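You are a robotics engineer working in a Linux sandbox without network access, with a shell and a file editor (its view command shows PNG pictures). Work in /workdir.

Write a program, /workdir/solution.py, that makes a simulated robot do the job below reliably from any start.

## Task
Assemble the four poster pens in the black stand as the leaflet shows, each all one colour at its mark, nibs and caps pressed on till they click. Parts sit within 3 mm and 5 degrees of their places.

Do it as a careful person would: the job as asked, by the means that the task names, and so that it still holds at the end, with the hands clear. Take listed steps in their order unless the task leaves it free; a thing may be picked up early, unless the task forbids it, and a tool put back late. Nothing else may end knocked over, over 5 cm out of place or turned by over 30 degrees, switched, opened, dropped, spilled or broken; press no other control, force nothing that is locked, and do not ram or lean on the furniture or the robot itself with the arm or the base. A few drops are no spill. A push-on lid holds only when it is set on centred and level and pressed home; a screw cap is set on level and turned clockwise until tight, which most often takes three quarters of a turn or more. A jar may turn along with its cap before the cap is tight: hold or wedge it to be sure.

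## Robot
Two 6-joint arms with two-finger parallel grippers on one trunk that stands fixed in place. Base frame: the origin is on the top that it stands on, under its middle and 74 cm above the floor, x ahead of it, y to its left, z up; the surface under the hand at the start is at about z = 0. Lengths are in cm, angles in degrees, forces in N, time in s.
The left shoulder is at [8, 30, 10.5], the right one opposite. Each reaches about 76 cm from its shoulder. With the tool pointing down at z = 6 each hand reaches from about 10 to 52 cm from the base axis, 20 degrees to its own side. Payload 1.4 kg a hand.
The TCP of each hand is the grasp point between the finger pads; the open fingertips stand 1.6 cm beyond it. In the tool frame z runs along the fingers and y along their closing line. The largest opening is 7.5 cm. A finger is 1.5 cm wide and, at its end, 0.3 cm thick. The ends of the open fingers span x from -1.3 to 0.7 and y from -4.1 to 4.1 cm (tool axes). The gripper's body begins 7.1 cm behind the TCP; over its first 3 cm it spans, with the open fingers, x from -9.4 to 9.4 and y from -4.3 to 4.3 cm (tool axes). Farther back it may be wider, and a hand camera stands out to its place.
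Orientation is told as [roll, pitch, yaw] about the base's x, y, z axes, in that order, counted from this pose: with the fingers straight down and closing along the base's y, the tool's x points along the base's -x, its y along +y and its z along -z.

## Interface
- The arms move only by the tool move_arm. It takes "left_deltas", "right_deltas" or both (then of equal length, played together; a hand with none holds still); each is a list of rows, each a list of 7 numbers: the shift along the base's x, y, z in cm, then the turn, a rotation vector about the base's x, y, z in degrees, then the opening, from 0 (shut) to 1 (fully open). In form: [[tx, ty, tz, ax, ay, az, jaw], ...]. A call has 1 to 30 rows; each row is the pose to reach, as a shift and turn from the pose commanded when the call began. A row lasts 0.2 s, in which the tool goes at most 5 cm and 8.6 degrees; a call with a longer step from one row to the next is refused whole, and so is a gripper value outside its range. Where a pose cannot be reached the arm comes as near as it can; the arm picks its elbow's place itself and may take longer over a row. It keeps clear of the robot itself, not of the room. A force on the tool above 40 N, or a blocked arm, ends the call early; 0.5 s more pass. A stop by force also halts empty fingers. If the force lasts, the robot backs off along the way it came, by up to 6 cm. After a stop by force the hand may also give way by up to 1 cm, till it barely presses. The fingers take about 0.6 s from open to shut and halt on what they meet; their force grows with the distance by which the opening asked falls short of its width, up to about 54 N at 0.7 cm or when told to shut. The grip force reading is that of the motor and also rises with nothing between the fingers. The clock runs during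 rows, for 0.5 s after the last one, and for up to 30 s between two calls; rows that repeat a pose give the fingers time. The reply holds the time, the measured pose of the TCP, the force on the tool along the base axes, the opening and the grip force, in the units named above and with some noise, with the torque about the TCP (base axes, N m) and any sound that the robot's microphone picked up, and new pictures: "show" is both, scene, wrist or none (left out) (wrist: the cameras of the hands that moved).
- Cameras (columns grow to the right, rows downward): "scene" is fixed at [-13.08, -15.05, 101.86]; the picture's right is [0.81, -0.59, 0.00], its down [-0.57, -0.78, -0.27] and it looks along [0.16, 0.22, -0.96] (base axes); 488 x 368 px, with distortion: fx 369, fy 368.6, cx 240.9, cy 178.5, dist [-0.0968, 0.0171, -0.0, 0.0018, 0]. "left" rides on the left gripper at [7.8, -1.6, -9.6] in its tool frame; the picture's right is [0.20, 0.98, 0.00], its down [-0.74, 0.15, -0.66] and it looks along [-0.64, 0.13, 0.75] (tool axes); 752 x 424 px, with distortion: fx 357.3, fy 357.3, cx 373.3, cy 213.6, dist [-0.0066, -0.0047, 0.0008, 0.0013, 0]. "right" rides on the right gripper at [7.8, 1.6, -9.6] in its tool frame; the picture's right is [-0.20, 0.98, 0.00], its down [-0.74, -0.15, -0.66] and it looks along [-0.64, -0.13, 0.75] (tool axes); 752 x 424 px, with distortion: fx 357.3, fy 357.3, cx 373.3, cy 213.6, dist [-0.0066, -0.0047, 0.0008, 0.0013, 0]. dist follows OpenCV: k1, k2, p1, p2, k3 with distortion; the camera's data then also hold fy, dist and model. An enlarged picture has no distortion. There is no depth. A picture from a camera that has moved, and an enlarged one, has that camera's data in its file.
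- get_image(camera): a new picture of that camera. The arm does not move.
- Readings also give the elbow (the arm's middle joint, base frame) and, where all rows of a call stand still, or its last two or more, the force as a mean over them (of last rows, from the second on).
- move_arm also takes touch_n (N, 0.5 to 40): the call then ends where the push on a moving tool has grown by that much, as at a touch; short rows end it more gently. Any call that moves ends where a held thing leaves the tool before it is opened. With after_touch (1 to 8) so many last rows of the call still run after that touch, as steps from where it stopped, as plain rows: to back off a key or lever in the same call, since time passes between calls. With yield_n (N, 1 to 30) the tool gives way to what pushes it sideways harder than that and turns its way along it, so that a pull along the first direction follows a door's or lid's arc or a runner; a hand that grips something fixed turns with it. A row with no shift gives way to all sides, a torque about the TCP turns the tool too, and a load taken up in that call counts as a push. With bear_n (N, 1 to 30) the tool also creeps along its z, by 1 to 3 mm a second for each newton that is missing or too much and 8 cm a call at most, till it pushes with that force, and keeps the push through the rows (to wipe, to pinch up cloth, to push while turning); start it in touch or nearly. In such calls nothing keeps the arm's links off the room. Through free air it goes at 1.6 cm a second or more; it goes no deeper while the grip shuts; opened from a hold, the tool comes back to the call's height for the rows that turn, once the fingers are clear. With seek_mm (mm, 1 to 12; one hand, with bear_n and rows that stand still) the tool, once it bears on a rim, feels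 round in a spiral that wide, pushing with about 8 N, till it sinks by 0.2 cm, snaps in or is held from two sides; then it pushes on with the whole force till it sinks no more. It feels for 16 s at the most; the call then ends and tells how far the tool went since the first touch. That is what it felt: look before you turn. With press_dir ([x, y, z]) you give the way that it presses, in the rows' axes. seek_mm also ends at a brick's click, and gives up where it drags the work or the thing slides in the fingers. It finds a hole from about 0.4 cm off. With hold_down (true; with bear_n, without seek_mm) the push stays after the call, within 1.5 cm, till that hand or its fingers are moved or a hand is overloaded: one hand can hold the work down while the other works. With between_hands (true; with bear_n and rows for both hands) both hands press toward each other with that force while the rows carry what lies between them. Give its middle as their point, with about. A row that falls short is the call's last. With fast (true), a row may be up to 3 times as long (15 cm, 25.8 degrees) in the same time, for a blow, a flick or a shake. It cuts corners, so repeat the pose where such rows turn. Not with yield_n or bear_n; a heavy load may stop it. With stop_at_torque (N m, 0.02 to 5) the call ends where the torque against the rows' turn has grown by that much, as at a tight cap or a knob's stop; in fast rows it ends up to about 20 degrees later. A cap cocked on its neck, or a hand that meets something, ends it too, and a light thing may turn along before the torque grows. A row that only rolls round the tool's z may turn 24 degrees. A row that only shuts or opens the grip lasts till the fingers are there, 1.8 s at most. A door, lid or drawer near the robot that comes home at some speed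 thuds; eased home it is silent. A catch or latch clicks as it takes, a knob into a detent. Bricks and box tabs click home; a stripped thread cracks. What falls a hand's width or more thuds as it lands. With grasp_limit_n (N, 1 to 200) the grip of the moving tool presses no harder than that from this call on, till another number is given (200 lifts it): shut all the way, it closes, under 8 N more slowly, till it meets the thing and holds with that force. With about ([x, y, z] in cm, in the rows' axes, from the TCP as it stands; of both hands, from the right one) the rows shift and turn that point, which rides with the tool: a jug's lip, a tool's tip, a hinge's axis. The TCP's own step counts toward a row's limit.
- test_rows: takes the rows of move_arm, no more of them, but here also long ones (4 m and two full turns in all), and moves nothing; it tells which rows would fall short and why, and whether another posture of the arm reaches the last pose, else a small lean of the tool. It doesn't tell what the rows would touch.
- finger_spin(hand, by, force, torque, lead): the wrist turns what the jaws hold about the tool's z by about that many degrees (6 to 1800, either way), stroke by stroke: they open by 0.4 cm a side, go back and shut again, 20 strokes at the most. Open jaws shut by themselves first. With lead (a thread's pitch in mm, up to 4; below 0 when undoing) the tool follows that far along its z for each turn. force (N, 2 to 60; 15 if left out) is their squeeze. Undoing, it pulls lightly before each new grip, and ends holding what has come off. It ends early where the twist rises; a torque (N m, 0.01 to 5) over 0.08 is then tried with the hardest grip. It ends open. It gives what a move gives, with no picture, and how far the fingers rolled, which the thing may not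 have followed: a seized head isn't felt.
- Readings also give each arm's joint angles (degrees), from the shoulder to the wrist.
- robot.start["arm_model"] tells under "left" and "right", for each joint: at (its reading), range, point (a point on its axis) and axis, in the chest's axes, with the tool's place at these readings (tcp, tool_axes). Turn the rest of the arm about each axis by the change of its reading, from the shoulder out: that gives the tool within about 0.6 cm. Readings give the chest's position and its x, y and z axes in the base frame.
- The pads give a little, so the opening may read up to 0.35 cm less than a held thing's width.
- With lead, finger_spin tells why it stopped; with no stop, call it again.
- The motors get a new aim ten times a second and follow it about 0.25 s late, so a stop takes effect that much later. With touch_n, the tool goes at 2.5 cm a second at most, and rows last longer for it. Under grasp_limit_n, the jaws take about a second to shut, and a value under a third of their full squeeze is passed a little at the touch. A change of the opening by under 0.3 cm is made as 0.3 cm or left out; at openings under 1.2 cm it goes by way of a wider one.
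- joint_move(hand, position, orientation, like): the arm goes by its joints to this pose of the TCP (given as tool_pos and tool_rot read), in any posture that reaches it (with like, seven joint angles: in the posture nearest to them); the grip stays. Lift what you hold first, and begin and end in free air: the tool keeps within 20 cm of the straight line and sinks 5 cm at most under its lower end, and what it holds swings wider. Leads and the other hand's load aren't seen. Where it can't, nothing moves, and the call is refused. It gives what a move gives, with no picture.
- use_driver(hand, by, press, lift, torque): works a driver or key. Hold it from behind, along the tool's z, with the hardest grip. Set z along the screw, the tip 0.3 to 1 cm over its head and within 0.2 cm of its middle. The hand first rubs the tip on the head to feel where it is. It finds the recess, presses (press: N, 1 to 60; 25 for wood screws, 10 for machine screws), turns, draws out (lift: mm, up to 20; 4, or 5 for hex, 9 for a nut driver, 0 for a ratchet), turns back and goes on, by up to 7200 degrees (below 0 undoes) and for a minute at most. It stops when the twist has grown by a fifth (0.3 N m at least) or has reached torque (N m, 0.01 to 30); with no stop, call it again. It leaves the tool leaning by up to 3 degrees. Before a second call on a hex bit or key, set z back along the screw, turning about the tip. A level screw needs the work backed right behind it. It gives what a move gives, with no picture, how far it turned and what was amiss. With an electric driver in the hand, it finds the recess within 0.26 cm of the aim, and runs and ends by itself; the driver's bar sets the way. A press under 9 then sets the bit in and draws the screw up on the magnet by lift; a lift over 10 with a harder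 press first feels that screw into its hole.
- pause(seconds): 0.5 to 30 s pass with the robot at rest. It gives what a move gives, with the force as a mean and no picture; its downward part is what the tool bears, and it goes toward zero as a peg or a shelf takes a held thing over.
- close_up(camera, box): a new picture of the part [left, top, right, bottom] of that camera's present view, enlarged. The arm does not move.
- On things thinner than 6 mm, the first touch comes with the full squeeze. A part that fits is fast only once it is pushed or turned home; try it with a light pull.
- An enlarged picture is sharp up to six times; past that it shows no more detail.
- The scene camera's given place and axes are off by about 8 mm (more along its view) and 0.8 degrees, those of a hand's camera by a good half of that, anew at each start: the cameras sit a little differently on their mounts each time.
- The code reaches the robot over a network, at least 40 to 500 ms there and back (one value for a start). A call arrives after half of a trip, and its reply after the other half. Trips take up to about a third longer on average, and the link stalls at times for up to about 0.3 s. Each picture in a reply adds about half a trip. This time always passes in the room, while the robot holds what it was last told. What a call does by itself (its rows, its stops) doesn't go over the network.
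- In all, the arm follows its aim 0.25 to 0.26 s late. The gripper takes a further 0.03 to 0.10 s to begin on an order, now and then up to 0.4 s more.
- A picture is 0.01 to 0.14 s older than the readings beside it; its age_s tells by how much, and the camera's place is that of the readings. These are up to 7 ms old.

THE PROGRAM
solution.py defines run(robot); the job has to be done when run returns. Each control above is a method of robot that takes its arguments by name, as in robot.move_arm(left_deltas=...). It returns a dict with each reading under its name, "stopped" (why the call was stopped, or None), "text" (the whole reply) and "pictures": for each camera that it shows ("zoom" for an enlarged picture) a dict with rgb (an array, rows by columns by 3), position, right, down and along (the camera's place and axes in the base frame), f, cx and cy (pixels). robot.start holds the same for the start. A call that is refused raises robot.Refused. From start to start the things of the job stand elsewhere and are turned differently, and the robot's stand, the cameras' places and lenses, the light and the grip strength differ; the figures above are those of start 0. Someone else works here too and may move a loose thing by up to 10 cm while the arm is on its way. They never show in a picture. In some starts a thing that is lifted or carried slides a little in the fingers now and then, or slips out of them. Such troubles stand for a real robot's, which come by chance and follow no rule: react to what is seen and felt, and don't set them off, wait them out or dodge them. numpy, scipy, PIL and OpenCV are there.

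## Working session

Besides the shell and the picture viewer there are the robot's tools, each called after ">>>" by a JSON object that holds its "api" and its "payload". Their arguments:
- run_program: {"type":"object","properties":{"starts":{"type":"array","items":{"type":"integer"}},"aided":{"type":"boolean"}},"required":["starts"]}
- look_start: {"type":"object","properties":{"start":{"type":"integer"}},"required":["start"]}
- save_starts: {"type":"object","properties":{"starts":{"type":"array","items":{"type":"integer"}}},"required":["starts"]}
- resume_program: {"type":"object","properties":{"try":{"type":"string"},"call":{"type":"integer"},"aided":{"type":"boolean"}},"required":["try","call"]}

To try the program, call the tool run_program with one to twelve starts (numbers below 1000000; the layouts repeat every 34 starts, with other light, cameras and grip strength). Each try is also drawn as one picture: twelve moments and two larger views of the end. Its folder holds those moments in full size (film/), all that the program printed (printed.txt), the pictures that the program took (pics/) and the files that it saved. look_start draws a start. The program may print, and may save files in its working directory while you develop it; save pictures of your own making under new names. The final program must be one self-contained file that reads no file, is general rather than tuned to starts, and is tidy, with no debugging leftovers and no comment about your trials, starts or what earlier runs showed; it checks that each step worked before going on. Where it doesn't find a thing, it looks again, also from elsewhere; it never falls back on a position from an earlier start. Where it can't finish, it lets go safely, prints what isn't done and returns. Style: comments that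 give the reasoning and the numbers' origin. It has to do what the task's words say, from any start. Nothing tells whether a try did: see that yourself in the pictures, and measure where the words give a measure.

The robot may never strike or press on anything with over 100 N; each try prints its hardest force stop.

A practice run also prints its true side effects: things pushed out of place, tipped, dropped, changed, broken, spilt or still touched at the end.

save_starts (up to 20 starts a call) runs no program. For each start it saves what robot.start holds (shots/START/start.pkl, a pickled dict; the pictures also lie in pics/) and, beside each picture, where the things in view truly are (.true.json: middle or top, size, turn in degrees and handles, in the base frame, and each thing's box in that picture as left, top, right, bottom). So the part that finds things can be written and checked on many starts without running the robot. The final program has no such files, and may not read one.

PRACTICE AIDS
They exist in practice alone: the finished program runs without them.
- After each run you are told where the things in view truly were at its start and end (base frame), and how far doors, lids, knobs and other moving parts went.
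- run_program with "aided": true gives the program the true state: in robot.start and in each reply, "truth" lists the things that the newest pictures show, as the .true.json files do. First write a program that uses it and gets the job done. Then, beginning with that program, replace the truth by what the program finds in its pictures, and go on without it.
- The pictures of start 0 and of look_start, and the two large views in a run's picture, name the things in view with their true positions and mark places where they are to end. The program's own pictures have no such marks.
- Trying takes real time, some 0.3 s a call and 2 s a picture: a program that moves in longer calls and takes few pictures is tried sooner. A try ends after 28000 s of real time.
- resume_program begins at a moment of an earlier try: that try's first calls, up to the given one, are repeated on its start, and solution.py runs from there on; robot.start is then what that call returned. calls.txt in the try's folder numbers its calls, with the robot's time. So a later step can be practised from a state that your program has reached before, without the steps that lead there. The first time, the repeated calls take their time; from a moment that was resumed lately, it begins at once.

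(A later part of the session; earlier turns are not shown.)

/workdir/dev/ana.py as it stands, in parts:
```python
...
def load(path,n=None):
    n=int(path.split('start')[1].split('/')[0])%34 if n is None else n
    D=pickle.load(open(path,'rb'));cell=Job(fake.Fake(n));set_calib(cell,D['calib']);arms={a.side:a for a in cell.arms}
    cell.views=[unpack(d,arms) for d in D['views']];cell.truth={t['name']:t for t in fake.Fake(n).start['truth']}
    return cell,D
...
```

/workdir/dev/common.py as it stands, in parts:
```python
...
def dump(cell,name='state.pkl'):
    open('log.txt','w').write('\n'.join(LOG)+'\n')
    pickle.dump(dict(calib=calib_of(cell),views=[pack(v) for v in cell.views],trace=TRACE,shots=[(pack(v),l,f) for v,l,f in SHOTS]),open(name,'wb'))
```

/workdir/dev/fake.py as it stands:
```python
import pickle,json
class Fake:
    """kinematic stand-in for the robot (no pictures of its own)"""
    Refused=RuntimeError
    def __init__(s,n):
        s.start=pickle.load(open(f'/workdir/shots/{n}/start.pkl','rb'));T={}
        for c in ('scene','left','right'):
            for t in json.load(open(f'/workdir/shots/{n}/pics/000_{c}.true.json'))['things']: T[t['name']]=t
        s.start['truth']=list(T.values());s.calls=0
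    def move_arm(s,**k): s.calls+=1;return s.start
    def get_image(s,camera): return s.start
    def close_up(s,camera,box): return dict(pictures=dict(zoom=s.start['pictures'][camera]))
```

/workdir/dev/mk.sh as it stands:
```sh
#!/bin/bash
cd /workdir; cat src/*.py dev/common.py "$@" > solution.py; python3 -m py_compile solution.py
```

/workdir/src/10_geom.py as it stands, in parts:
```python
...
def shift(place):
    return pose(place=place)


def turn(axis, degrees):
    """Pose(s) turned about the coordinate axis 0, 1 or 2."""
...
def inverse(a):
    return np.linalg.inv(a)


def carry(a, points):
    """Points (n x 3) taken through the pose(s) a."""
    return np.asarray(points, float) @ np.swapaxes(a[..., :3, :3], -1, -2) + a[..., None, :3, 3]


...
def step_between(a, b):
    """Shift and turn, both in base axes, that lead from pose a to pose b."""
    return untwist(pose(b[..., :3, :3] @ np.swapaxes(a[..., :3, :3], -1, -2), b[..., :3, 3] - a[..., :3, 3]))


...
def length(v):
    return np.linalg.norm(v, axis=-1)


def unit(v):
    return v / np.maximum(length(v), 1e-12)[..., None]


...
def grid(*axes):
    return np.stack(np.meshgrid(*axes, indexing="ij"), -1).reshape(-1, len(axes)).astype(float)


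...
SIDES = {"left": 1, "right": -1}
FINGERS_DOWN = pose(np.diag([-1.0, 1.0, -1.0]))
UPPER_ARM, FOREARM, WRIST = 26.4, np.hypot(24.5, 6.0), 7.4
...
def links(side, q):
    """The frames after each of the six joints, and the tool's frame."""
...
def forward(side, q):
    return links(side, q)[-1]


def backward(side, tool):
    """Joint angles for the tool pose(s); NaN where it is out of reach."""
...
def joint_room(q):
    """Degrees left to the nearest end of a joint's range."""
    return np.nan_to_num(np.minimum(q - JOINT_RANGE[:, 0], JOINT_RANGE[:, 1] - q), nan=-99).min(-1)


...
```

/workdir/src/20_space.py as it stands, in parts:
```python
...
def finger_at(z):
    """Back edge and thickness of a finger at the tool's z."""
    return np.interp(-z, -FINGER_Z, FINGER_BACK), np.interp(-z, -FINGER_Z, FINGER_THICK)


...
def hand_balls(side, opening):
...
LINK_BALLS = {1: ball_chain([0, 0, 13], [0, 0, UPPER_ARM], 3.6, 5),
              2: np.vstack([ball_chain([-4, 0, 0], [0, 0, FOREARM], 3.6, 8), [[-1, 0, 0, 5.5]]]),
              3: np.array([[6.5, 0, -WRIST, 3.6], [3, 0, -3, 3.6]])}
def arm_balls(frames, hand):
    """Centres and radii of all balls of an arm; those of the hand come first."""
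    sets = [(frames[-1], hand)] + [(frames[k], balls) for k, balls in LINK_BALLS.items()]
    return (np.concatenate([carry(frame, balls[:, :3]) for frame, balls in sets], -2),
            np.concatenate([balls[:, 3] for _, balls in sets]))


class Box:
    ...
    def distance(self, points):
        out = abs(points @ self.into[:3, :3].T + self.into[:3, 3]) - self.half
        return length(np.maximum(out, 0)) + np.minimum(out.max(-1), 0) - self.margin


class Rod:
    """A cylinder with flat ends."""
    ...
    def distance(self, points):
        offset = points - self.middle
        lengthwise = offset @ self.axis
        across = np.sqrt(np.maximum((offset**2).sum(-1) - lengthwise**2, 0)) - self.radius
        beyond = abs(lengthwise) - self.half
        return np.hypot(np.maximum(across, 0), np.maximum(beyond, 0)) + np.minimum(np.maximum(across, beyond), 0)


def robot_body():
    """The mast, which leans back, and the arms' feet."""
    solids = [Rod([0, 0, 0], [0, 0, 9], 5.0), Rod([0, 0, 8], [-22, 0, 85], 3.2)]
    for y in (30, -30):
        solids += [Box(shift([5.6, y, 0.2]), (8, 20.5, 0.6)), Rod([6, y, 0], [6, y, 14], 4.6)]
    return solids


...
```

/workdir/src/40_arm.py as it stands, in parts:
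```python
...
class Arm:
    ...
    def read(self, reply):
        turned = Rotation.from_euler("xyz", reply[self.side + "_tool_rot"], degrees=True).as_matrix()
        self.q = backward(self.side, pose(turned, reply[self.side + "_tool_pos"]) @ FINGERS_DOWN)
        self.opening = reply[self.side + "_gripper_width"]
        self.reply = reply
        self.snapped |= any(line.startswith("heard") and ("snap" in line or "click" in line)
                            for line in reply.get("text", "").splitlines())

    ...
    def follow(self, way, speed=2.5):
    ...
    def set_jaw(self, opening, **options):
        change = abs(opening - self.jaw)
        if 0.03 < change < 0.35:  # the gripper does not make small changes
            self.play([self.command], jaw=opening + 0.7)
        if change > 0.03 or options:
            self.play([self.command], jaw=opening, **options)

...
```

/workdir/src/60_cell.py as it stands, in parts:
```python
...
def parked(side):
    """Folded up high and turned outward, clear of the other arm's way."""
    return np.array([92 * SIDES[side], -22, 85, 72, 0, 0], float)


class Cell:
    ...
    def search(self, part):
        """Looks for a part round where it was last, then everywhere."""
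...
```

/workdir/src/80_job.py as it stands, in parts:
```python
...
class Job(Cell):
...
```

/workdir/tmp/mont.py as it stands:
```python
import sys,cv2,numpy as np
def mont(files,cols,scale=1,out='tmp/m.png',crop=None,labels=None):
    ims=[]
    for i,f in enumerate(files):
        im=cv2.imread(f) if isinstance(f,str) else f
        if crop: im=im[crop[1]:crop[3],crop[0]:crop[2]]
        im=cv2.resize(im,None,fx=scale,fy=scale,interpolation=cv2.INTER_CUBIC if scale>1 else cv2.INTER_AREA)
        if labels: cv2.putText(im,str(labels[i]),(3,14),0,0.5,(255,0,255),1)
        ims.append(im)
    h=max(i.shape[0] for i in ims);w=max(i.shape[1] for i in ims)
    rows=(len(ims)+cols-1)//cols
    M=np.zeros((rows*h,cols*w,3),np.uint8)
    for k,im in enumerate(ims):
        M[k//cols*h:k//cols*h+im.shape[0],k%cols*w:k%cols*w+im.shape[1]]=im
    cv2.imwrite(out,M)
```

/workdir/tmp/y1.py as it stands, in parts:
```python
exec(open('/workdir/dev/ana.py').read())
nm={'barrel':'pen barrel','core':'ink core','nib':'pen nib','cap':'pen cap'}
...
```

```bash
cd /workdir && sed -n '/^plan red barrel/,/^plan green barrel/p' runs/021_start7/log.txt | cut -c1-260; sed -n '/^plan red nib/,/^plan yellow nib/p' runs/021_start4/log.txt | cut -c1-260
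```

```text
plan red barrel left lean 13 open 3.10 cost 0.33 0.33 [1.02 0.   8.4 ]
anchor rack f0.86 n28 [-0.06 -0.09 -0.02 -0.04  0.03 -0.07]
inspect #13 red barrel m0.78 f0.84 n207 [21.49 34.03  0.66] tilt 0.1
   rested [ 0.02  0.03 -0.05]
pick open 3.10 cost 0.52
   miss (1 -3 -4) (5 -6 4) (1 -6 -4)
grip 1.69 26.8 [ 0.   -0.    0.06]
   miss (7 1 20) (-2 0 -1) (1 -5 -1)
anchor stand f0.99 n271 [-0.01  0.03 -0.01  0.2   0.18 -0.17]
anchor stand f0.99 n442 [ 0.   -0.01  0.   -0.01  0.06 -0.01]
held #14 red barrel m0.82 f0.87 n186 [9.63 9.54 5.55] tilt 0.4
   moved in hand [-0.04  0.01  0.03 -0.43  0.71  0.  ] off [-0.01 -0.07  4.55]
   miss (14 -19 2) (8 3 0) (4 -8 3)
anchor stand f0.96 n141 [ 0.09 -0.02  0.03 -0.03  0.01  0.16]
held #15 red barrel m0.82 f0.87 n186 [9.51 9.68 3.99] tilt 0.1
   moved in hand [-0.    0.    0.    0.04  0.01 -0.  ] off [-0.13  0.08  2.99]
   miss (-7 7 -19) (-5 4 8) (2 6 -12) (1 6 -41) (6 7 -39)
blocked
   miss (11 1 -4) (8 11 -30) (-11 -15 12) (-5 4 4) (-6 4 -10) (-2 10 -11) (-2 10 -40) (3 10 -40)
blocked
   miss (2 5 -4) (-3 -7 -12) (6 -2 -7) (8 -2 5) (3 -2 -1) (-3 5 -10) (-4 5 -39) (-4 4 -36)
blocked
   miss (-1 0 -4) (-2 6 -27) (1 -13 13)
anchor stand f0.96 n139 [-0.02 -0.02 -0.   -0.05 -0.03  0.02]
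held #16 red barrel m0.82 f0.86 n186 [9.67 9.76 3.93] tilt 0.3
   moved in hand [ 0.01  0.03  0.    0.19 -0.02  0.  ] off [0.03 0.16 2.93]
   miss (0 -3 -1) (0 8 5) (0 8 -14) (1 8 -42) (1 8 -41)
blocked
   miss (-5 -1 -4) (0 6 -18) (4 -3 -2) (-10 3 -5) (-4 0 -7) (-7 2 -13) (1 5 -39) (3 4 -37)
blocked
   miss (-3 -2 -6) (0 3 -9) (3 6 -5) (2 -5 1) (0 2 -4) (3 -2 -12) (7 0 -39) (6 0 -37)
blocked
   miss (1 -2 -1) (-2 17 -38) (1 -9 -2)
anchor stand f0.94 n142 [ 0.03  0.02 -0.   -0.02 -0.02  0.  ]
held #17 red barrel m0.81 f0.85 n183 [9.63 9.68 4.08] tilt 0.5
   moved in hand [-0.01  0.01  0.01  0.1   0.09  0.  ] off [-0.02  0.08  3.08]
   miss (0 6 11) (2 5 -14) (6 4 -43) (3 4 -41)
blocked
   miss (2 8 -15) (3 -6 -1) (3 -3 -4) (-11 -3 6) (-3 -2 -6) (-6 4 -12) (2 4 -39) (1 4 -37)
blocked
   miss (-8 7 -10) (-2 -13 -2) (2 7 -13) (5 -4 2) (6 10 -3) (10 12 -10) (9 10 -39) (9 10 -37)
blocked
   miss (2 6 -5)
TROUBLE the red barrel does not go in
   miss (0 -3 6)
anchor stand f0.99 n270 [ 0.01  0.03 -0.    0.24  0.16 -0.13]
anchor stand f0.98 n441 [ 0.   -0.01  0.   -0.01  0.04  0.  ]
held #18 red barrel m0.83 f0.87 n183 [9.69 9.6  5.58] tilt 0.1
   moved in hand [-0.    0.01  0.01  0.06  0.03 -0.  ] off [ 0.04 -0.01  4.58]
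   miss (-3 -10 1) (2 3 -1) (3 -7 0)
anchor stand f0.94 n139 [ 0.02 -0.02  0.05 -0.06 -0.04 -0.04]
held #19 red barrel m0.81 f0.85 n183 [9.59 9.68 4.01] tilt 0.3
   moved in hand [ 0.    0.   -0.    0.01  0.01  0.  ] off [-0.05  0.07  3.01]
   miss (-3 12 1) (0 2 -1) (-6 6 -11) (-2 7 -39) (6 5 -37)
blocked
   miss (4 3 8) (-2 5 -29) (-2 -13 7) (-2 10 -10) (-3 -1 -4) (-2 3 -11) (1 6 -40) (4 6 -39)
blocked
   miss (-2 -1 2) (1 9 -30) (1 -3 1) (5 -3 2) (2 0 -1) (-5 -4 -4) (-5 0 13) (-6 4 -7) (-3 10 6) (2 11 -6)
in [-0.02 -0.11  0.16] [-0.4, 0.0, -0.3]
   miss (3 -8 22) (-2 -4 -2)
anchor stand f0.95 n263 [ 0.03  0.05 -0.04  0.08 -0.02  0.3 ]
check #20 red barrel m0.86 f0.90 n362 [9.66 9.48 1.08] tilt 0.4
   off [ 0.02 -0.12  0.08]
plan green barrel left lean 13 open 3.10 cost 0.26 0.30 [1.02 0.   8.4 ]
plan red nib right lean 19 open 2.66 cost 1.45 2.37 [ 0.74 -0.    2.84]
anchor rack f0.98 n49 [-0.07  0.13  0.15 -0.    0.1   0.17]
inspect #52 red nib m0.95 f0.99 n154 [ 15.84 -18.88   0.71] tilt 0.2
   rested [ 0.09 -0.05 -0.11]
pick open 2.66 cost 1.48
   miss (-1 -4 -8) (-2 4 0) (-5 2 1) (-2 3 -5)
grip 1.27 29.7 [ 0.03 -0.    0.04]
   miss (13 18 26) (2 -10 0) (2 0 5)
anchor stand f0.82 n117 [-0.04  0.12  0.05  0.    0.14  0.16]
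target #53 red barrel m0.90 f0.95 n341 [21.64  4.85  1.07] tilt 0.2
   moved [-0.01  0.13 -0.01  0.42  0.03 -0.  ]
held #53 red nib m0.63 f0.74 n130 [21.78  4.43 12.27] tilt 1.2
   moved in hand [-0.05 -0.02  0.05  0.04 -1.33  0.  ] off [ 0.15 -0.39  2.8 ]
   miss (-9 -16 -19) (-4 -16 -3) (5 6 35)
target #54 red barrel m0.93 f0.97 n133 [21.67  4.91  1.09] tilt 0.1
   moved [ 0.04  0.07  0.02 -0.07  0.1  -0.  ]
doubt #54 red nib m0.55 f0.64 n132 [21.58  4.74 10.28] tilt 0.5
held #54 red nib m0.63 f0.76 n130 [21.52  4.66 10.55] tilt 5.0
   moved in hand [-0.11  0.02  0.28 -0.38 -5.55 -0.06] off [-0.16 -0.24  1.07]
   miss (4 -7 -31) (-2 -12 -27)
blocked
   miss (13 -4 -14) (-8 -1 -4) (6 -5 -7) (-12 -16 -29) (-4 -21 -23) (-8 -23 -42) (-12 -18 -41)
blocked
   miss (8 -4 -1) (-2 -9 -16) (-1 -11 -4) (-15 -23 -25) (-5 -14 -27)
blocked
   miss (1 -4 9) (6 7 4) (2 -1 -14)
target #55 red barrel m0.94 f0.99 n145 [21.77  4.79  1.1 ] tilt 0.2
   moved [ 0.09 -0.12  0.01  0.06  0.1  -0.  ]
held #55 red nib m0.58 f0.71 n126 [21.66  4.91 10.77] tilt 0.2
   moved in hand [-0.    0.   -0.    0.07  0.1  -0.  ] off [-0.13  0.14  1.27]
   miss (0 -22 -25) (-3 -11 -27)
blocked
   miss (10 -5 -2) (-1 -7 -12) (-2 -10 -3) (-12 -11 -26) (-9 -13 -25)
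blocked
   miss (1 -4 2) (-2 -2 -14) (7 6 24) (3 -7 0) (-1 1 -15) (-1 -2 -14) (-6 -12 -29) (-4 -8 -27)
blocked
   miss (-4 7 -7) (-8 -2 -25) (-3 -10 -3)
target #56 red barrel m0.95 f0.99 n141 [21.63  4.88  1.12] tilt 0.3
   moved [-0.14  0.09  0.02 -0.37 -0.01  0.  ]
held #56 red nib m0.59 f0.72 n125 [21.83  4.88 10.67] tilt 0.1
   moved in hand [ 0.01 -0.   -0.01 -0.02  0.15 -0.  ] off [ 0.18 -0.04  1.15]
   miss (-10 6 -23) (-11 -4 -42) (-10 -7 -40)
blocked
   miss (-10 7 -12) (-7 -6 -29) (-9 -20 2) (-7 -19 -23) (-4 -16 -42) (-5 -19 -40)
blocked
   miss (-2 2 -6) (-3 -2 13) (-5 -13 -3) (5 -2 -25) (-6 -17 -22) (-9 -22 -43) (-4 -14 -38)
blocked
   miss (-7 -6 -4)
TROUBLE the red nib does not go in
   miss (4 7 -11)
anchor stand f0.83 n94 [ 0.18 -0.24  0.05 -0.18 -0.69 -0.36]
target #57 red barrel m0.83 f0.90 n325 [21.5   4.65  1.18] tilt 1.2
   moved [-0.13 -0.23  0.06 -0.84  0.47  0.  ]
held #57 red nib m0.65 f0.77 n126 [21.35  4.99 12.23] tilt 4.6
   moved in hand [ 0.06 -0.02 -0.21  0.21  3.9   0.  ] off [-0.25  0.18  2.65]
   miss (8 2 34) (4 2 20) (5 -10 -19) (-11 6 -17)
target #58 red barrel m0.92 f0.98 n136 [21.48  4.57  1.18] tilt 1.1
   moved [-0.02 -0.08 -0.    0.14 -0.06  0.  ]
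held #58 red nib m0.61 f0.74 n130 [21.72  4.76 10.87] tilt 0.2
   moved in hand [ 0.01 -0.   -0.02  0.02  0.47 -0.  ] off [0.15 0.05 1.29]
   miss (-11 -15 -3) (-10 -10 -23) (-7 -12 -43) (-9 -16 -40)
blocked
   miss (-10 -5 0) (1 5 10) (3 -1 -6) (0 -9 -2) (-6 -8 -21) (-9 -22 -45) (-18 -17 -41)
blocked
   miss (-3 -4 1) (0 4 7) (4 3 -2) (0 3 -1) (-1 -6 -6) (3 -1 0) (-5 -4 -1)
in [ 0.06 -0.03  0.26] [-0.1, 1.0, 0.9]
press 6 [-0.1  -0.02  0.19] [0.5, 1.6, 6.7]
press 9 [ 0.   -0.06  0.12] [-0.3, -0.1, 9.0]
press 12 [-0.02 -0.06  0.08] [0.6, 0.2, 12.2]
press 15 [-0.07 -0.08  0.05] [0.1, 0.3, 14.0]
press 18 [-0.04 -0.14  0.  ] [-0.8, 1.4, 17.3]
press 21 [-0.05 -0.18 -0.04] [-0.7, 0.2, 18.7]
press 24 [-0.14 -0.13 -0.1 ] [-0.6, -0.5, 21.1]
press 27 [-0.18 -0.3  -0.43] [0.0, 0.3, 24.2]
  TEXT heard: snap
press 30 [-0.2  -0.39 -0.76] [-0.1, 0.9, 24.7]
   miss (-1 5 4) (0 1 -1)
anchor stand f0.77 n106 [ 0.06  0.13 -0.22 -0.34 -0.16  0.48]
check #59 red nib m0.75 f0.90 n267 [21.51  4.66  9.97] tilt 1.2
   off [-0.06 -0.06  0.39]
plan yellow nib left lean 13 open 2.66 cost 1.72 2.03 [ 0.6  -0.    2.85]
```

```bash
cd /workdir && grep -l "test_rows" dev/*.py tmp/*.py runs/*/solution.py 2>/dev/null | head; grep -h "test_rows" runs/*/calls.txt | wc -l; cat dev/e8.py
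```

```text
0
def run(robot):
    job=Job(robot);arm=job.arms[0];rng=np.random.default_rng(1);R=[]
    arm.follow([arm.q,np.array([20,0,100,70,0,0.])]);robot.pause(seconds=2)
    r=robot.get_image(camera='left');note(list(r))
    base=forward('left',arm.command)
    for k in range(60):
        hold=[0,1,3,6][k%4]
        goal=stepped(base,np.r_[rng.normal(size=3)*[.15,.15,.5],0,0,0]);q=backward('left',goal)
        arm.play([q]*(1+hold));seq=[forward('left',arm.q)];t=[arm.reply['time_s']]
        for _ in range(3):
            arm.read(robot.pause(seconds=.5));seq.append(forward('left',arm.q));t.append(arm.reply['time_s'])
        arm.play([q]);seq.append(forward('left',arm.q))
        arm.read(robot.pause(seconds=1));seq.append(forward('left',arm.q))
        R.append((hold,goal,np.array(seq),t,arm.reply['left_joint angles']))
    pickle.dump(R,open('R.pkl','wb'));print(LOG[0])
```

```bash
cd /workdir && cat > dev/e9.py <<'E'
def run(robot):
    import time
    job=Job(robot);rng=np.random.default_rng(1);R=[]
    for arm in job.arms: arm.follow([arm.q, np.r_[arm.q[0], parked(arm.side)[1:]], parked(arm.side)])
    for arm in job.arms:
        s=SIDES[arm.side];home=np.array([-25*s,-10,95,70,0,0.]);arm.follow([arm.q,home])
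        body=robot_body();n=0
        def clear(q,opening):
            fr=links(arm.side,q);c,r=arm_balls(fr,hand_balls(arm.side,opening));h=len(hand_balls(arm.side,opening))
            g=np.min([(b.distance(c)-r).min(-1) for b in body],0)
            own=(Rod([0,0,-1],[0,0,UPPER_ARM],4.8).distance(carry(inverse(fr[1]),c[...,:h,:]))-r[:h]).min(-1)
            return np.minimum(g,own),(c[...,2]-r).min(-1)
        while n<(450 if s>0 else 250):
            p=np.array([rng.uniform(2,20),s*rng.uniform(-8,45),rng.choice([1,2,8,12,16])+rng.uniform(0,2)])
            T=shift(p)@turn(2,rng.uniform(0,360))@turn(1,rng.uniform(-65,65))@FINGERS_DOWN
            q=backward(arm.side,T)
            if joint_room(q)<1: continue
            op=rng.choice([1.5,3.2,3.2,7.5]);c,z=clear(q,op)
            if not -2.5<c<-.3 or z<0: continue
            # a direction away from the body, then a probe inward
            for _ in range(20):
                d=unit(rng.normal(size=3)*[1,1,.5])*4.5;Q=backward(arm.side,shift(np.linspace(1,0,19)[:,None]*d)@T)
                if joint_room(Q).min()>1 and clear(Q[0],op)[0]>1.8: break
            else: continue
            via=np.r_[Q[0,0],-15,90,60,Q[0,4],Q[0,5]]
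            rows=np.vstack([np.linspace(arm.command,via,5)[1:],np.linspace(via,Q[0],8)[1:-1],Q])
            st=step_between(forward(arm.side,arm.command),forward(arm.side,rows))
            try: r=robot.test_rows(**{arm.side+'_deltas':np.c_[st,np.full(len(st),op/7.5)].tolist()})
            except robot.Refused as e: r=dict(text='REFUSED '+str(e))
            R.append((arm.side,op,rows,r['text']));n+=1
            if n<4 and s>0: print(r['text'][:600])
        arm.follow([arm.q,parked(arm.side)])
    pickle.dump(R,open('R.pkl','wb'))
E
dev/mk.sh dev/e9.py
```

```text
(no output)
```

>>> {"api": "run_program", "payload": {"starts": [4]}}

```text
start 4: the program ran to its end; ended at 348 s after 706 calls; force stops 0; side effects: none; picture: runs/023_start4/film.png
truly, at the start (base frame, cm): iron pen stand middle [24.0, 11.9, 1.9], turned 79.0 degrees; red pen barrel middle [21.6, 33.0, 5.2], turned -90.0 degrees; red ink core middle [16.4, 38.0, 4.6], turned -90.0 degrees; yellow pen barrel middle [21.6, 43.0, 5.2], turned -90.0 degrees; green pen barrel middle [21.6, 28.0, 5.2], turned -90.0 degrees; green ink core middle [16.4, 43.0, 4.6], turned -90.0 degrees; blue pen barrel middle [21.6, 38.0, 5.2], turned -90.0 degrees; blue ink core middle [16.4, 33.0, 4.6], turned -90.0 degrees; red pen nib middle [16.4, -19.0, 2.7], turned -90.0 degrees; red pen cap middle [21.6, -4.0, 3.4], turned -90.0 degrees; yellow pen nib middle [16.4, -9.0, 2.7], turned -90.0 degrees; yellow pen cap middle [21.6, -14.0, 3.4], turned -90.0 degrees; green pen nib middle [16.4, -4.0, 2.7], turned -90.0 degrees; green pen cap middle [23.6, -23.2, 1.0], turned -96.0 degrees; blue pen cap middle [21.6, -9.0, 3.4], turned -90.0 degrees; barrel rack middle [19.0, 35.5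, 1.2], turned -90.0 degrees
truly, at the end (base frame, cm): iron pen stand middle [24.0, 11.9, 1.9], turned 79.0 degrees; red pen barrel middle [21.6, 33.0, 5.2], turned -90.0 degrees; red ink core middle [16.4, 38.0, 4.6], turned -90.0 degrees; yellow pen barrel middle [21.6, 43.0, 5.2], turned -90.0 degrees; green pen barrel middle [21.6, 28.0, 5.2], turned -90.0 degrees; green ink core middle [16.4, 43.0, 4.6], turned -90.0 degrees; blue pen barrel middle [21.6, 38.0, 5.2], turned -90.0 degrees; blue ink core middle [16.4, 33.0, 4.6], turned -90.0 degrees; red pen nib middle [16.4, -19.0, 2.7], turned -90.0 degrees; red pen cap middle [21.6, -4.0, 3.4], turned -90.0 degrees; yellow pen nib middle [16.4, -9.0, 2.7], turned -90.0 degrees; yellow pen cap middle [21.6, -14.0, 3.4], turned -90.0 degrees; green pen nib middle [16.4, -4.0, 2.7], turned -90.0 degrees; green pen cap middle [23.6, -23.2, 1.0], turned -96.0 degrees; blue pen cap middle [21.6, -9.0, 3.4], turned -90.0 degrees; barrel rack middle [19.0, 35.5, 1.2], turned -90.0 degrees
left hand would fall short: row 19, 20, 21, 22, 23, 24, 25, 26, 27, 28, 29 (row 19: the arm would meet the robot's body; short by 0.5 cm and 0.0 degrees; no clear posture reaches the last pose from here; it does with the tool turned by [-6.0, 8.0, -11.0] degrees about the base axes)
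left hand would fall short: row 16, 17, 18, 19, 20, 21, 22, 23, 24, 25, 26, 27, 28, 29 (row 16: the arm would meet the robot's body; short by 0.4 cm and 0.0 degrees; no clear posture reaches the last pose from here)
left hand would fall short: row 11, 12, 13, 14, 15, 16, 17, 18, 19, 20, 21, 22, 23, 24, 25, 26, 27, 28, 29 (row 11: the arm would meet the robot's body; short by 0.7 cm and 1.0 degrees; no clear posture reaches the last pose from here)
```

```bash
cd /workdir && cat > tmp/b1.py <<'E'
exec(open('/workdir/dev/ana.py').read())
import re
R=pickle.load(open('runs/023_start4/R.pkl','rb'))
import collections
print(collections.Counter(re.sub(r'[-\d.]+,? ?','',t)[:110] for *_,t in R).most_common(8))
body=robot_body();names=['base','mast','Lfoot','Lcol','Rfoot','Rcol','own']
def gaps(side,op,q):
    fr=links(side,q);H=hand_balls(side,op);c,r=arm_balls(fr,H);h=len(H)
    G=[b.distance(c)-r for b in body]
    own=Rod([0,0,-1],[0,0,UPPER_ARM],4.8).distance(carry(inverse(fr[1]),c))-r;own[...,h:]=9
    return np.stack(G+[own],-2),c,H
out=collections.defaultdict(list);DATA=[]
for side,op,rows,t in R:
    m=re.search(r'row (\d+): the arm would meet',t)
    if 'short' in t and not m: continue
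    k=int(m.group(1))-1 if m else 29
    if k<=10: 
        if k==10: DATA.append((side,op,rows[k],1))
        continue
    DATA+=[(side,op,rows[j],0) for j in range(10,k)]+([(side,op,rows[k],1)] if m else [])
    G,c,H=gaps(side,op,rows[k-1]);i,j=np.unravel_index(G.argmin(),G.shape)
    nm=names[i] if side=='left' or i in(0,1,6) else names[[0,1,4,5,2,3][i]]
    out[nm,bool(m)].append((G.min(),H[j,:3] if j<len(H) else j-len(H),c[j]))
for k,v in sorted(out.items()): print(k,len(v),np.percentile([x[0] for x in v],[0,10,30,50,70,90,100]).round(1))
pickle.dump(DATA,open('tmp/selfdata.pkl','wb'));print(len(DATA),sum(d[3] for d in DATA))
E
python3 tmp/b1.py
```

```text
[("left hand would fall short: row (row : the arm would meet the robot's body; short by cm and degrees; no clear ", 303), ('every row is in reach', 189), ("right hand would fall short: row (row : the arm would meet the robot's body; short by cm and degrees; no clear", 155), ("left hand would fall short: row (row : the arm would meet the robot's body; short by cm and degrees; another p", 19), ('left hand would fall short: row (row : joint at its end (is at the shoulder); short by cm and degrees; no clea', 9), ("right hand would fall short: row (row : the arm would meet the robot's body; short by cm and degrees; another ", 9), ('right hand would fall short: row (row : joint at its end (is at the shoulder); short by cm and degrees; no cle', 8), ('left hand would fall short: row (row : the arm would meet the other arm; short by cm and degrees; no clear pos', 3)]
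('Lcol', True) 25 [-1.2  0.1  0.6  1.   1.2  2.2  2.5]
('Lfoot', True) 2 [1.9 2.  2.  2.  2.1 2.1 2.1]
('base', False) 27 [-1.9 -1.3 -1.  -0.8 -0.6 -0.4 -0.3]
('base', True) 86 [-1.5 -0.8  0.1  0.6  1.1  1.4  2.1]
('mast', False) 102 [-2.5 -1.7 -1.4 -1.1 -0.8 -0.5 -0.3]
('mast', True) 59 [-2.  -1.8 -1.3 -0.8  0.3  0.8  1.3]
('own', False) 60 [-1.7 -1.3 -1.  -0.8 -0.5 -0.4 -0.3]
('own', True) 171 [-1.9 -0.7 -0.1  0.7  1.5  2.   2.9]
7622 433
```

```bash
cd /workdir && cat >> tmp/b1.py <<'E'
print()
for key in [('own',True),('base',True),('mast',True),('Lcol',True),('own',False),('base',False)]:
    rows=[]
    for side,op,Q,t in R:
        m=re.search(r'row (\d+): the arm would meet the robot',t)
        if 'short' in t and not m: continue
        k=int(m.group(1))-1 if m else 29
        if k<=10: continue
        G,c,H=gaps(side,op,Q[k-1]);i,j=np.unravel_index(G.argmin(),G.shape)
        nm=names[i] if side=='left' or i in(0,1,6) else names[[0,1,4,5,2,3][i]]
        if (nm,bool(m))!=key: continue
        w=carry(inverse(links(side,Q[k-1])[1]),c[j][None])[0] if nm=='own' else c[j]*[1,SIDES[side],1]
        rows.append((G.min(),str(H[j]*[1,SIDES[side],1,1] if j<len(H) else j-len(H)),w*([1,SIDES[side],1] if nm=='own' else 1),op))
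    rows.sort(key=lambda r:-r[0] if key[1] else r[0]);print(key)
    for r in rows[:(26 if key==('own',True) else 12):2 if key==('own',True) else 1]: print('  %.1f'%r[0],*r[1:])
E
python3 tmp/b1.py | tail -82
```

```text
('own', True) 171 [-1.9 -0.7 -0.1  0.7  1.5  2.   2.9]
7622 433

('own', True)
  2.9 [ -4.4   -0.   -12.25   3.1 ] [10.39 -0.91 -3.08] 3.2
  2.7 [ -4.4    0.   -12.25   3.1 ] [ 9.53  1.85 -4.03] 3.2
  2.3 [ -4.4    0.   -12.25   3.1 ] [ 9.58  1.87 -3.15] 3.2
  2.2 [-0.8  3.3 -7.3  1.2] [ 7.02 -1.09 -3.54] 3.2
  2.2 [-0.8 -3.3 -7.3  1.2] [ 5.66  4.26 -3.54] 3.2
  2.2 [  8.7  -1.8 -10.8   2. ] [6.   6.68 5.83] 3.2
  2.1 [ -4.4  -0.  -14.5   3.1] [ 9.83  1.82 -1.11] 3.2
  2.0 [-0.19  2.45 -1.4   0.  ] [ 6.12 -2.86 -1.55] 3.2
  2.0 [-4.4  3.3 -7.3  1.2] [ 5.25  5.29 -2.76] 3.2
  2.0 [-2.5  3.3 -7.3  1.2] [ 7.34 -3.09  1.22] 1.5
  1.9 [-2.5 -3.3 -7.3  1.2] [ 6.54  2.84 -3.08] 3.2
  1.9 [ 0.6  -4.01 -5.2   0.  ] [5.49 3.8  1.75] 3.2
  1.9 [-6.42  4.01 -5.2   0.  ] [ 6.09 -2.54 -1.47] 3.2
('base', True)
  2.1 [-6.3 -3.3 -7.3  1.2] [ 6.93 -4.62  5.49] 3.2
  2.0 [-4.4 -3.3 -7.3  1.2] [ 3.54 -7.39  6.87] 3.2
  1.9 [-8.3 -3.3 -7.3  1.2] [ 7.55 -3.07  4.56] 3.2
  1.7 [ 0.6  -4.01 -5.2   0.  ] [6.51 1.77 8.67] 3.2
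  1.7 [-5.3  -2.74 -4.2   0.  ] [6.33 1.5  9.82] 1.5
  1.6 [-0.8 -3.3 -7.3  1.2] [7.36 2.48 7.73] 3.2
  1.5 [ 0.6  -4.01 -5.2   0.  ] [ 5.53 -3.43  8.04] 3.2
  1.4 [-8.3 -3.3 -7.3  1.2] [7.61 0.62 6.88] 1.5
  1.4 [0.6  0.95 1.6  0.  ] [ 4.66 -4.41  2.08] 1.5
  1.4 [-0.8 -3.3 -7.3  1.2] [6.97 3.06 6.9 ] 3.2
  1.4 [ 0.6  -4.01 -5.2   0.  ] [5.93 2.32 7.05] 3.2
  1.4 [-0.8 -3.3 -7.3  1.2] [6.79 3.32 8.2 ] 1.5
('mast', True)
  1.3 14 [ 5.08  4.85 13.96] 3.2
  1.0 [ 0.6 -2.1  0.3  0. ] [ 3.41  0.66 11.25] 3.2
  1.0 [-3.61 -4.01 -5.2   0.  ] [ 1.26 -0.94 18.44] 3.2
  0.9 [  8.7  -1.8 -10.8   2. ] [ 4.3   1.24 14.84] 3.2
  0.9 [-8.3 -3.3 -7.3  1.2] [ 0.64 -5.02 12.35] 1.5
  0.8 [-8.3 -3.3 -7.3  1.2] [-0.11 -4.92 14.04] 3.2
  0.8 [-9.23 -4.01 -5.2   0.  ] [ 0.41 -3.17 15.17] 3.2
  0.7 [-8.3 -3.3 -7.3  1.2] [-1.59 -4.96 18.31] 3.2
  0.7 [-8.3  3.3 -7.3  1.2] [ 0.4   4.01 17.84] 1.5
  0.7 [-0.8 -3.3 -7.3  1.2] [ 0.35  0.64 25.05] 1.5
  0.6 [-8.3 -3.3 -7.3  1.2] [-1.77 -4.97 16.23] 3.2
  0.6 [-2.21 -4.01 -5.2   0.  ] [ 0.68 -0.67 19.09] 3.2
('Lcol', True)
  2.5 0 [ 0.92 35.63 19.28] 1.5
  2.2 [ 0.6 -6.2 -6.2  0. ] [11.9  33.34  9.11] 7.5
  2.2 [-2.29 -6.2  -6.2   0.  ] [12.61 31.45  8.34] 7.5
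  2.1 [ 0.6 -6.2 -6.2  0. ] [12.05 27.07  8.7 ] 7.5
  1.7 [-9.5 -6.2 -6.2  0. ] [11.46 33.08  8.16] 7.5
  1.7 [ 0.6   6.16 -5.2   0.  ] [11.59 32.82  6.62] 7.5
  1.5 [  8.7  -1.8 -10.8   2. ] [13.9  31.82  9.83] 3.2
  1.2 [  8.7  -1.8 -10.8   2. ] [12.87 26.34  9.43] 3.2
  1.2 [  8.7  -1.8 -10.8   2. ] [10.87 23.95  8.29] 1.5
  1.1 [  8.7  -1.8 -10.8   2. ] [ 8.05 37.44  8.89] 3.2
  1.0 [  8.7  -1.8 -10.8   2. ] [13.54 28.84  9.04] 1.5
  1.0 [  8.7  -1.8 -10.8   2. ] [ 5.48 37.55  8.23] 1.5
('own', False)
  -1.7 [  8.7  -1.8 -10.8   2. ] [ 4.25  2.82 10.46] 7.5
  -1.7 [  8.7  -1.8 -10.8   2. ] [ 4.07 -3.12 10.09] 3.2
  -1.5 [  8.7  -1.8 -10.8   2. ] [ 4.23 -3.23 10.47] 3.2
  -1.5 [  8.7  -1.8 -10.8   2. ] [ 4.64 -2.67 10.14] 7.5
  -1.4 [  8.7  -1.8 -10.8   2. ] [ 4.19 -3.44  7.36] 3.2
  -1.4 [  8.7  -1.8 -10.8   2. ] [ 4.72 -2.7   9.52] 1.5
  -1.3 [  8.7  -1.8 -10.8   2. ] [5.39 1.02 8.45] 3.2
  -1.2 [  8.7  -1.8 -10.8   2. ] [ 4.84 -2.76  5.37] 1.5
  -1.2 [  8.7  -1.8 -10.8   2. ] [ 5.44 -1.21 11.93] 3.2
  -1.2 [  8.7  -1.8 -10.8   2. ] [ 1.86 -5.33  4.97] 3.2
  -1.1 [  8.7  -1.8 -10.8   2. ] [5.67 0.22 6.49] 1.5
  -1.1 [  8.7  -1.8 -10.8   2. ] [ 5.17 -2.34  7.01] 3.2
('base', False)
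  -1.9 [-8.3  3.3 -7.3  1.2] [4.24 0.95 7.86] 7.5
  -1.5 [-0.03 -3.95  1.6   0.  ] [ 3.08 -1.75  7.44] 7.5
  -1.4 [  8.7  -1.8 -10.8   2. ] [-1.46 -5.43  8.57] 3.2
  -1.3 [  8.7  -1.8 -10.8   2. ] [2.38 5.14 9.11] 1.5
  -1.3 14 [ 6.85 -1.69  9.99] 3.2
  -1.2 [-0.2  -4.25  0.3   0.  ] [1.27 3.54 7.76] 7.5
  -1.0 [ 0.6  -1.98  1.    0.  ] [ 3.32 -2.18  7.66] 3.2
  -1.0 [  8.7  -1.8 -10.8   2. ] [0.9  5.91 6.87] 3.2
  -1.0 [0.6 1.6 1.6 0. ] [2.84 2.84 1.75] 3.2
  -1.0 [-9.23  4.01 -5.2   0.  ] [ 2.97 -1.57  8.02] 3.2
  -1.0 [-8.3 -1.1 -7.3  1.2] [4.73 2.22 8.81] 7.5
  -0.9 14 [ 5.93 -0.51 11.52] 1.5
```

```bash
cd /workdir && cat > tmp/b2.py <<'E'
exec(open('/workdir/dev/ana.py').read())
from scipy.optimize import minimize
DATA=pickle.load(open('tmp/selfdata.pkl','rb'))
# keep the boundary pairs and the path ends
keep=[d for i,d in enumerate(DATA) if d[3] or i+1==len(DATA) or DATA[i+1][3] or abs(DATA[i+1][2]-d[2]).max()>6]
keep=[d for i,d in enumerate(keep) if not d[3] or (i and not keep[i-1][3] and abs(keep[i-1][2]-d[2]).max()<6)]
Q=np.array([d[2]*([1]*6 if d[0]=='left' else [-1,1,1,1,-1,-1]) for d in keep]);OP=np.array([d[1] for d in keep]);Yv=np.array([d[3] for d in keep]);print(len(Q),Yv.sum())
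fr=links('left',Q);T=fr[6];U=fr[1]
def seg(a,b,n): return np.linspace(a,b,n)
def capd(P,a,b):
    a=np.asarray(a,float);d=np.asarray(b,float)-a;t=np.clip((P-a)@d/(d@d),0,1);return length(P-a-t[...,None]*d)
names='tipr finr backr railr railx1 railx2 raily railz motr camr wristr forer baser baseh mastr colr colh upr up0 shr shy footr'.split()
x0=np.array([0,0,0,1.2,-8.3,-.8,3.3,-7.3,3.1,2,3.6,3.6,5.5,6,3.2,5,11,4.8,0,5.5,2,0.])
def gap(x,detail=False):
    p=dict(zip(names,x));sets=[]
    for z,key in ((1.6,'tipr'),(0,'tipr'),(-2,'finr'),(-4,'finr'),(-6,'backr')):
        back,th=finger_at(z);pts=np.array([[xx,s,z] for xx in np.linspace(back,.6,2+int(-back/2.5)) for s in(-1,1)]);P=np.tile(pts,(len(Q),1,1));P[...,1]*=(OP[:,None]/2+th)
        sets.append((P@np.swapaxes(T[:,:3,:3],1,2)+T[:,None,:3,3],p[key],True))
    sets+=[(carry(T,grid(np.linspace(p['railx1'],p['railx2'],4),np.linspace(-p['raily'],p['raily'],4),[p['railz']])),p['railr'],True),(carry(T,seg([-4.4,0,-10],[-4.4,0,-19],5)),p['motr'],True),(carry(T,[[8.7,-1.8,-10.8]]),p['camr'],True),
      (carry(fr[3],LINK_BALLS[3][:,:3]),p['wristr'],False),(carry(fr[2],LINK_BALLS[2][:,:3]),p['forer'],False)]
    G=[]
    for P,r,hand in sets:
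        g=[capd(P,[0,0,0],[0,0,p['baseh']])-p['baser'],capd(P,[0,0,8],[-22,0,85])-p['mastr'],Box(shift([5.6,30,.2]),(8,20.5,.6)).distance(P)-p['footr']]
        L=(P-U[:,None,:3,3])@U[:,:3,:3]
        g+=[capd(P,[6,30,0],[6,30,p['colh']])-p['colr'],capd(L,[0,0,p['up0']],[0,0,26.4])-p['upr'],capd(L,[0,-p['shy'],0],[0,p['shy']+1e-3,0])-p['shr']] if hand else [g[0]*0+9]*3
        G.append(np.array(g).min(-1)-r)
    G=np.array(G);return G if detail else G.min((0,1))
def res(x):
    g=gap(x)*(1-2*Yv);return np.r_[np.sqrt(np.logaddexp(0,-g/.15)),(x-x0)*.25]
x=least_squares(res,x0,diff_step=None,max_nfev=60,loss='soft_l1').x
print({k:round(v,2) for k,v in zip(names,x)});g=gap(x)
for y in (0,1): print(y,np.percentile(g[Yv==y],[0,2,10,50,90,98,100]).round(2))
G=gap(x,True);import collections
print(collections.Counter(np.unravel_index(G[...,k].argmin(),G.shape[:2])[1].item() for k in np.flatnonzero(Yv)),collections.Counter(np.unravel_index(G[...,k].argmin(),G.shape[:2])[0].item() for k in np.flatnonzero(Yv)))
E
time python3 tmp/b2.py
```

```text
875 343
{'tipr': np.float64(-0.11), 'finr': np.float64(-0.29), 'backr': np.float64(-0.27), 'railr': np.float64(1.53), 'railx1': np.float64(-7.34), 'railx2': np.float64(-0.52), 'raily': np.float64(4.66), 'railz': np.float64(-5.66), 'motr': np.float64(2.36), 'camr': np.float64(1.0), 'wristr': np.float64(2.85), 'forer': np.float64(3.6), 'baser': np.float64(5.38), 'baseh': np.float64(4.14), 'mastr': np.float64(2.07), 'colr': np.float64(5.12), 'colh': np.float64(10.92), 'upr': np.float64(4.73), 'up0': np.float64(-0.71), 'shr': np.float64(2.39), 'shy': np.float64(3.81), 'footr': np.float64(1.14)}
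0 [-1.44 -0.66 -0.17  0.24  1.09  1.68  3.21]
1 [-1.1  -0.82 -0.38 -0.05  0.7   1.55  3.03]
Counter({4: 160, 0: 83, 1: 61, 5: 19, 3: 11, 2: 9}) Counter({5: 187, 7: 78, 0: 25, 1: 16, 4: 15, 2: 11, 8: 7, 3: 3, 6: 1})
real	0m20.609s
user	0m23.575s
sys	0m0.136s
```

```bash
cd /workdir && sed -i 's/OP=np.array(\[d\[1\] for d in keep\])/OP=np.array([7.5 for d in keep])/; s/{k:round(v,2) for/{k:round(float(v),2) for/' tmp/b2.py && cat >> tmp/b2.py <<'E'
for k in np.argsort(-g*Yv)[:10]: print(g[k].round(1),np.unravel_index(G[...,k].argmin(),G.shape[:2]),Q[k].round(),T[k,:3,3])
E
time python3 tmp/b2.py; grep STOP runs/021_start4/log.txt | cut -c140-
```

```text
875 343
{'tipr': -0.21, 'finr': -0.15, 'backr': -0.09, 'railr': 1.78, 'railx1': -7.23, 'railx2': -0.85, 'raily': 3.83, 'railz': -6.49, 'motr': 2.03, 'camr': 1.07, 'wristr': 2.94, 'forer': 3.6, 'baser': 5.23, 'baseh': 4.17, 'mastr': 1.97, 'colr': 4.68, 'colh': 11.0, 'upr': 4.61, 'up0': -0.77, 'shr': 2.81, 'shy': 3.21, 'footr': 1.87}
0 [-1.47 -0.79 -0.21  0.22  0.97  1.56  2.91]
1 [-1.61 -0.97 -0.44 -0.05  0.36  0.95  2.74]
Counter({4: 148, 0: 89, 1: 55, 5: 25, 2: 21, 3: 5}) Counter({4: 98, 7: 72, 3: 46, 2: 37, 0: 35, 5: 28, 1: 22, 8: 5})
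2.7 (np.int64(3), np.int64(2)) [-93.  -3. 140.  64.  32. -54.] [17.19 17.26  5.5 ]
1.7 (np.int64(5), np.int64(4)) [-48. -48. 155.  53.  44.  63.] [21.09 26.12  5.07]
1.5 (np.int64(0), np.int64(2)) [-74. -14. 136.  66.   6. -35.] [13.45 18.85  5.31]
1.3 (np.int64(0), np.int64(0)) [-99. -21. 127.  48.  20.  34.] [ 5.15  4.72 11.37]
1.1 (np.int64(5), np.int64(4)) [ 54. -45. 149.  58.  19.  45.] [11.71 42.1   5.36]
1.0 (np.int64(2), np.int64(2)) [  8. -40. 162.  47.  49.  75.] [16.51 41.44  1.54]
1.0 (np.int64(7), np.int64(2)) [-44. -43. 164.  11.  -9.  -8.] [21.28 12.76  3.12]
0.9 (np.int64(0), np.int64(0)) [-81. -12. 130.  20. -27. -27.] [ 5.53 -4.05 10.63]
0.8 (np.int64(1), np.int64(2)) [115. -29. 149.  48. -13. -45.] [-0.01 44.32  2.23]
0.8 (np.int64(3), np.int64(0)) [-84.  28.  94.  60. -16. -96.] [ 9.67 -7.99  1.27]
 degrees)"] None [-76.61 -31.24 154.95  14.96 -12.29 -15.33]
 degrees)"] None [-77.36 -31.73 155.49  14.5  -11.09 -14.61]
 degrees)"] None [-77.   -31.37 155.06  14.72 -11.46 -15.14]
 degrees)"] None [-76.95 -31.51 155.15  14.75 -11.78 -15.01]
real	0m25.052s
user	0m28.458s
sys	0m0.112s
```

```bash
cd /workdir && python3 - <<'E'
s=open('tmp/b2.py').read()
s=s.replace("shr shy footr'.split()","shr shy footr fx fy fz fx0 mx my mz wx wz w2r m2r bx'.split()").replace("5.5,2,0.])","3.,3,0.5,8,20.5,2,5.6,0,0,8,6.5,-7.4,3,2.5,0])")
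s=s.replace("Box(shift([5.6,30,.2]),(8,20.5,.6))","Box(shift([p['fx0'],30,0]),(p['fx'],p['fy'],2*p['fz']))").replace("capd(P,[0,0,8],[-22,0,85])","capd(P,[p['mx'],p['my'],p['mz']],[-22,0,85])").replace("capd(P,[0,0,0],[0,0,p['baseh']])","capd(P,[p['bx'],0,0],[p['bx'],0,p['baseh']])")
s=s.replace("(carry(fr[3],LINK_BALLS[3][:,:3]),p['wristr'],False)","(carry(fr[3],[[p['wx'],0,p['wz']]]),p['wristr'],False),(carry(fr[3],[[3,0,-3]]),p['w2r'],False),(carry(T,seg([-4.4,0,-10],[-4.4,0,-13],2)),p['m2r'],True)")
s=s.replace("G=[]\n","G=[]\n").replace("if hand else [g[0]*0+9]*3","if hand else [g[0]*0+9]*3")
s+="\nQ=np.array([[-76.61,-31.24,154.95,14.96,-12.29,-15.33],[-77.36,-31.73,155.49,14.5,-11.09,-14.61]]);OP=np.array([2.66,2.66]);fr=links('left',Q);T=fr[6];U=fr[1];G=gap(x,True);print(G[...,0].round(1),T[0])"
open('tmp/b3.py','w').write(s)
E
time python3 tmp/b3.py
```

```text
875 343
{'tipr': -0.26, 'finr': -0.18, 'backr': -0.12, 'railr': 1.48, 'railx1': -7.77, 'railx2': -0.5, 'raily': 3.84, 'railz': -6.84, 'motr': 2.15, 'camr': 1.02, 'wristr': 3.13, 'forer': 3.65, 'baser': 5.48, 'baseh': 4.27, 'mastr': 2.15, 'colr': 4.71, 'colh': 11.0, 'upr': 4.65, 'up0': -0.77, 'shr': 2.66, 'shy': 3.54, 'footr': -0.34, 'fx': 8.57, 'fy': 21.22, 'fz': 2.93, 'fx0': 6.75, 'mx': -0.28, 'my': -0.11, 'mz': 7.9, 'wx': 6.71, 'wz': -6.56, 'w2r': 3.0, 'm2r': 2.5, 'bx': -0.36}
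0 [-1.44 -0.7  -0.2   0.24  0.89  1.6   2.49]
1 [-1.53 -0.9  -0.38 -0.03  0.3   0.88  2.33]
Counter({4: 152, 0: 89, 1: 55, 5: 24, 2: 17, 3: 6}) Counter({4: 99, 7: 72, 3: 50, 2: 34, 0: 32, 5: 29, 1: 21, 8: 6})
2.3 (np.int64(2), np.int64(2)) [-93.  -3. 140.  64.  32. -54.] [17.19 17.26  5.5 ]
1.5 (np.int64(7), np.int64(5)) [115. -29. 149.  48. -13. -45.] [-0.01 44.32  2.23]
1.5 (np.int64(5), np.int64(4)) [-48. -48. 155.  53.  44.  63.] [21.09 26.12  5.07]
1.3 (np.int64(0), np.int64(2)) [-74. -14. 136.  66.   6. -35.] [13.45 18.85  5.31]
1.2 (np.int64(0), np.int64(0)) [-99. -21. 127.  48.  20.  34.] [ 5.15  4.72 11.37]
1.1 (np.int64(2), np.int64(2)) [  8. -40. 162.  47.  49.  75.] [16.51 41.44  1.54]
0.9 (np.int64(5), np.int64(4)) [ 54. -45. 149.  58.  19.  45.] [11.71 42.1   5.36]
0.9 (np.int64(3), np.int64(0)) [-84.  28.  94.  60. -16. -96.] [ 9.67 -7.99  1.27]
0.9 (np.int64(5), np.int64(5)) [-112.  -33.  160.   63.   58.  -79.] [18.15 16.42 10.55]
0.8 (np.int64(0), np.int64(0)) [-81. -12. 130.  20. -27. -27.] [ 5.53 -4.05 10.63]
[[ 3.8  8.4 15.  20.6 19.6 21.8]
 [ 3.6  7.3 13.9 19.5 18.1 20.4]
 [ 3.7  6.3 12.5 17.9 16.3 18.4]
 [ 4.6  5.8 11.4 16.5 14.6 16.6]
 [ 5.9  5.6 10.6 15.  12.9 14.8]
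 [ 5.   4.9  9.9 13.6 11.4 13.2]
 [ 9.  10.1 13.4 11.3  9.9 12. ]
 [15.  18.5  2.1  5.3  4.   6.6]
 [15.9 12.5 20.6  5.9  5.9  5.9]
 [18.  14.9 19.2  6.   6.   6. ]
 [ 8.6  9.7 13.  12.8 10.9 13. ]
 [19.6 16.8 18.3  5.4  5.4  5.4]] [[ 0.09  0.99 -0.06  9.36]
 [ 0.73 -0.11 -0.68  5.5 ]
 [-0.68  0.02 -0.73  3.72]
 [ 0.    0.    0.    1.  ]]
real	0m50.834s
user	0m55.525s
sys	0m0.140s
```

```bash
cd /workdir && cat > dev/e9.py <<'E'
def run(robot):
    job=Job(robot);rng=np.random.default_rng(2);R=[]
    for arm in job.arms: arm.follow([arm.q, np.r_[arm.q[0], parked(arm.side)[1:]], parked(arm.side)]);arm.set_jaw(2.7)
    arm=job.arms[0];home=np.array([-25,-10,95,70,0,0.]);arm.follow([arm.q,home])
    body=robot_body()+[Box(shift([6.7,y,0]),(8,20.5,5.2)) for y in (30,-30)];n=0;op=2.7;H=hand_balls('left',op);h=len(H)
    def clear(q):
        fr=links('left',q);c,r=arm_balls(fr,H)
        g=np.min([(b.distance(c)-r).min(-1) for b in body],0)
        own=(Rod([0,0,-1],[0,0,UPPER_ARM],4.8).distance(carry(inverse(fr[1]),c[...,:h,:]))-r[:h]).min(-1)
        return np.minimum(g,own),(c[...,2]-r).min(-1)
    while n<700:
        p=np.array([rng.uniform(8,19),rng.uniform(-26,45),rng.choice([1.2,1.2,1.2,6.5,11,17])+rng.uniform(0,1)])
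        T=shift(p)@turn(2,rng.uniform(0,360))@turn(1,rng.uniform(-60,60))@FINGERS_DOWN
        q=backward('left',T)
        if joint_room(q)<1: continue
        c,z=clear(q)
        if not -2<c<.8 or z<0: continue
        for k in range(20):
            d=unit(rng.normal(size=3)*[1,1,.5]+[0,0,1])*4.5;Q=backward('left',shift(np.linspace(1,0,19)[:,None]*d)@T)
            if joint_room(Q).min()>1 and clear(Q[0])[0]>2.5: break
        else: continue
        via=np.r_[Q[0,0],-15,90,60,Q[0,4],Q[0,5]]
        rows=np.vstack([np.linspace(arm.command,via,5)[1:],np.linspace(via,Q[0],8)[1:-1],Q])
        st=step_between(forward(arm.side,arm.command),forward(arm.side,rows))
        try: r=robot.test_rows(**{arm.side+'_deltas':np.c_[st,np.full(len(st),op/7.5)].tolist()})
        except robot.Refused as e: r=dict(text='REFUSED short '+str(e))
        R.append((arm.side,op,rows,r['text']));n+=1
    pickle.dump(R,open('R.pkl','wb'))
E
dev/mk.sh dev/e9.py
```

```text
(no output)
```

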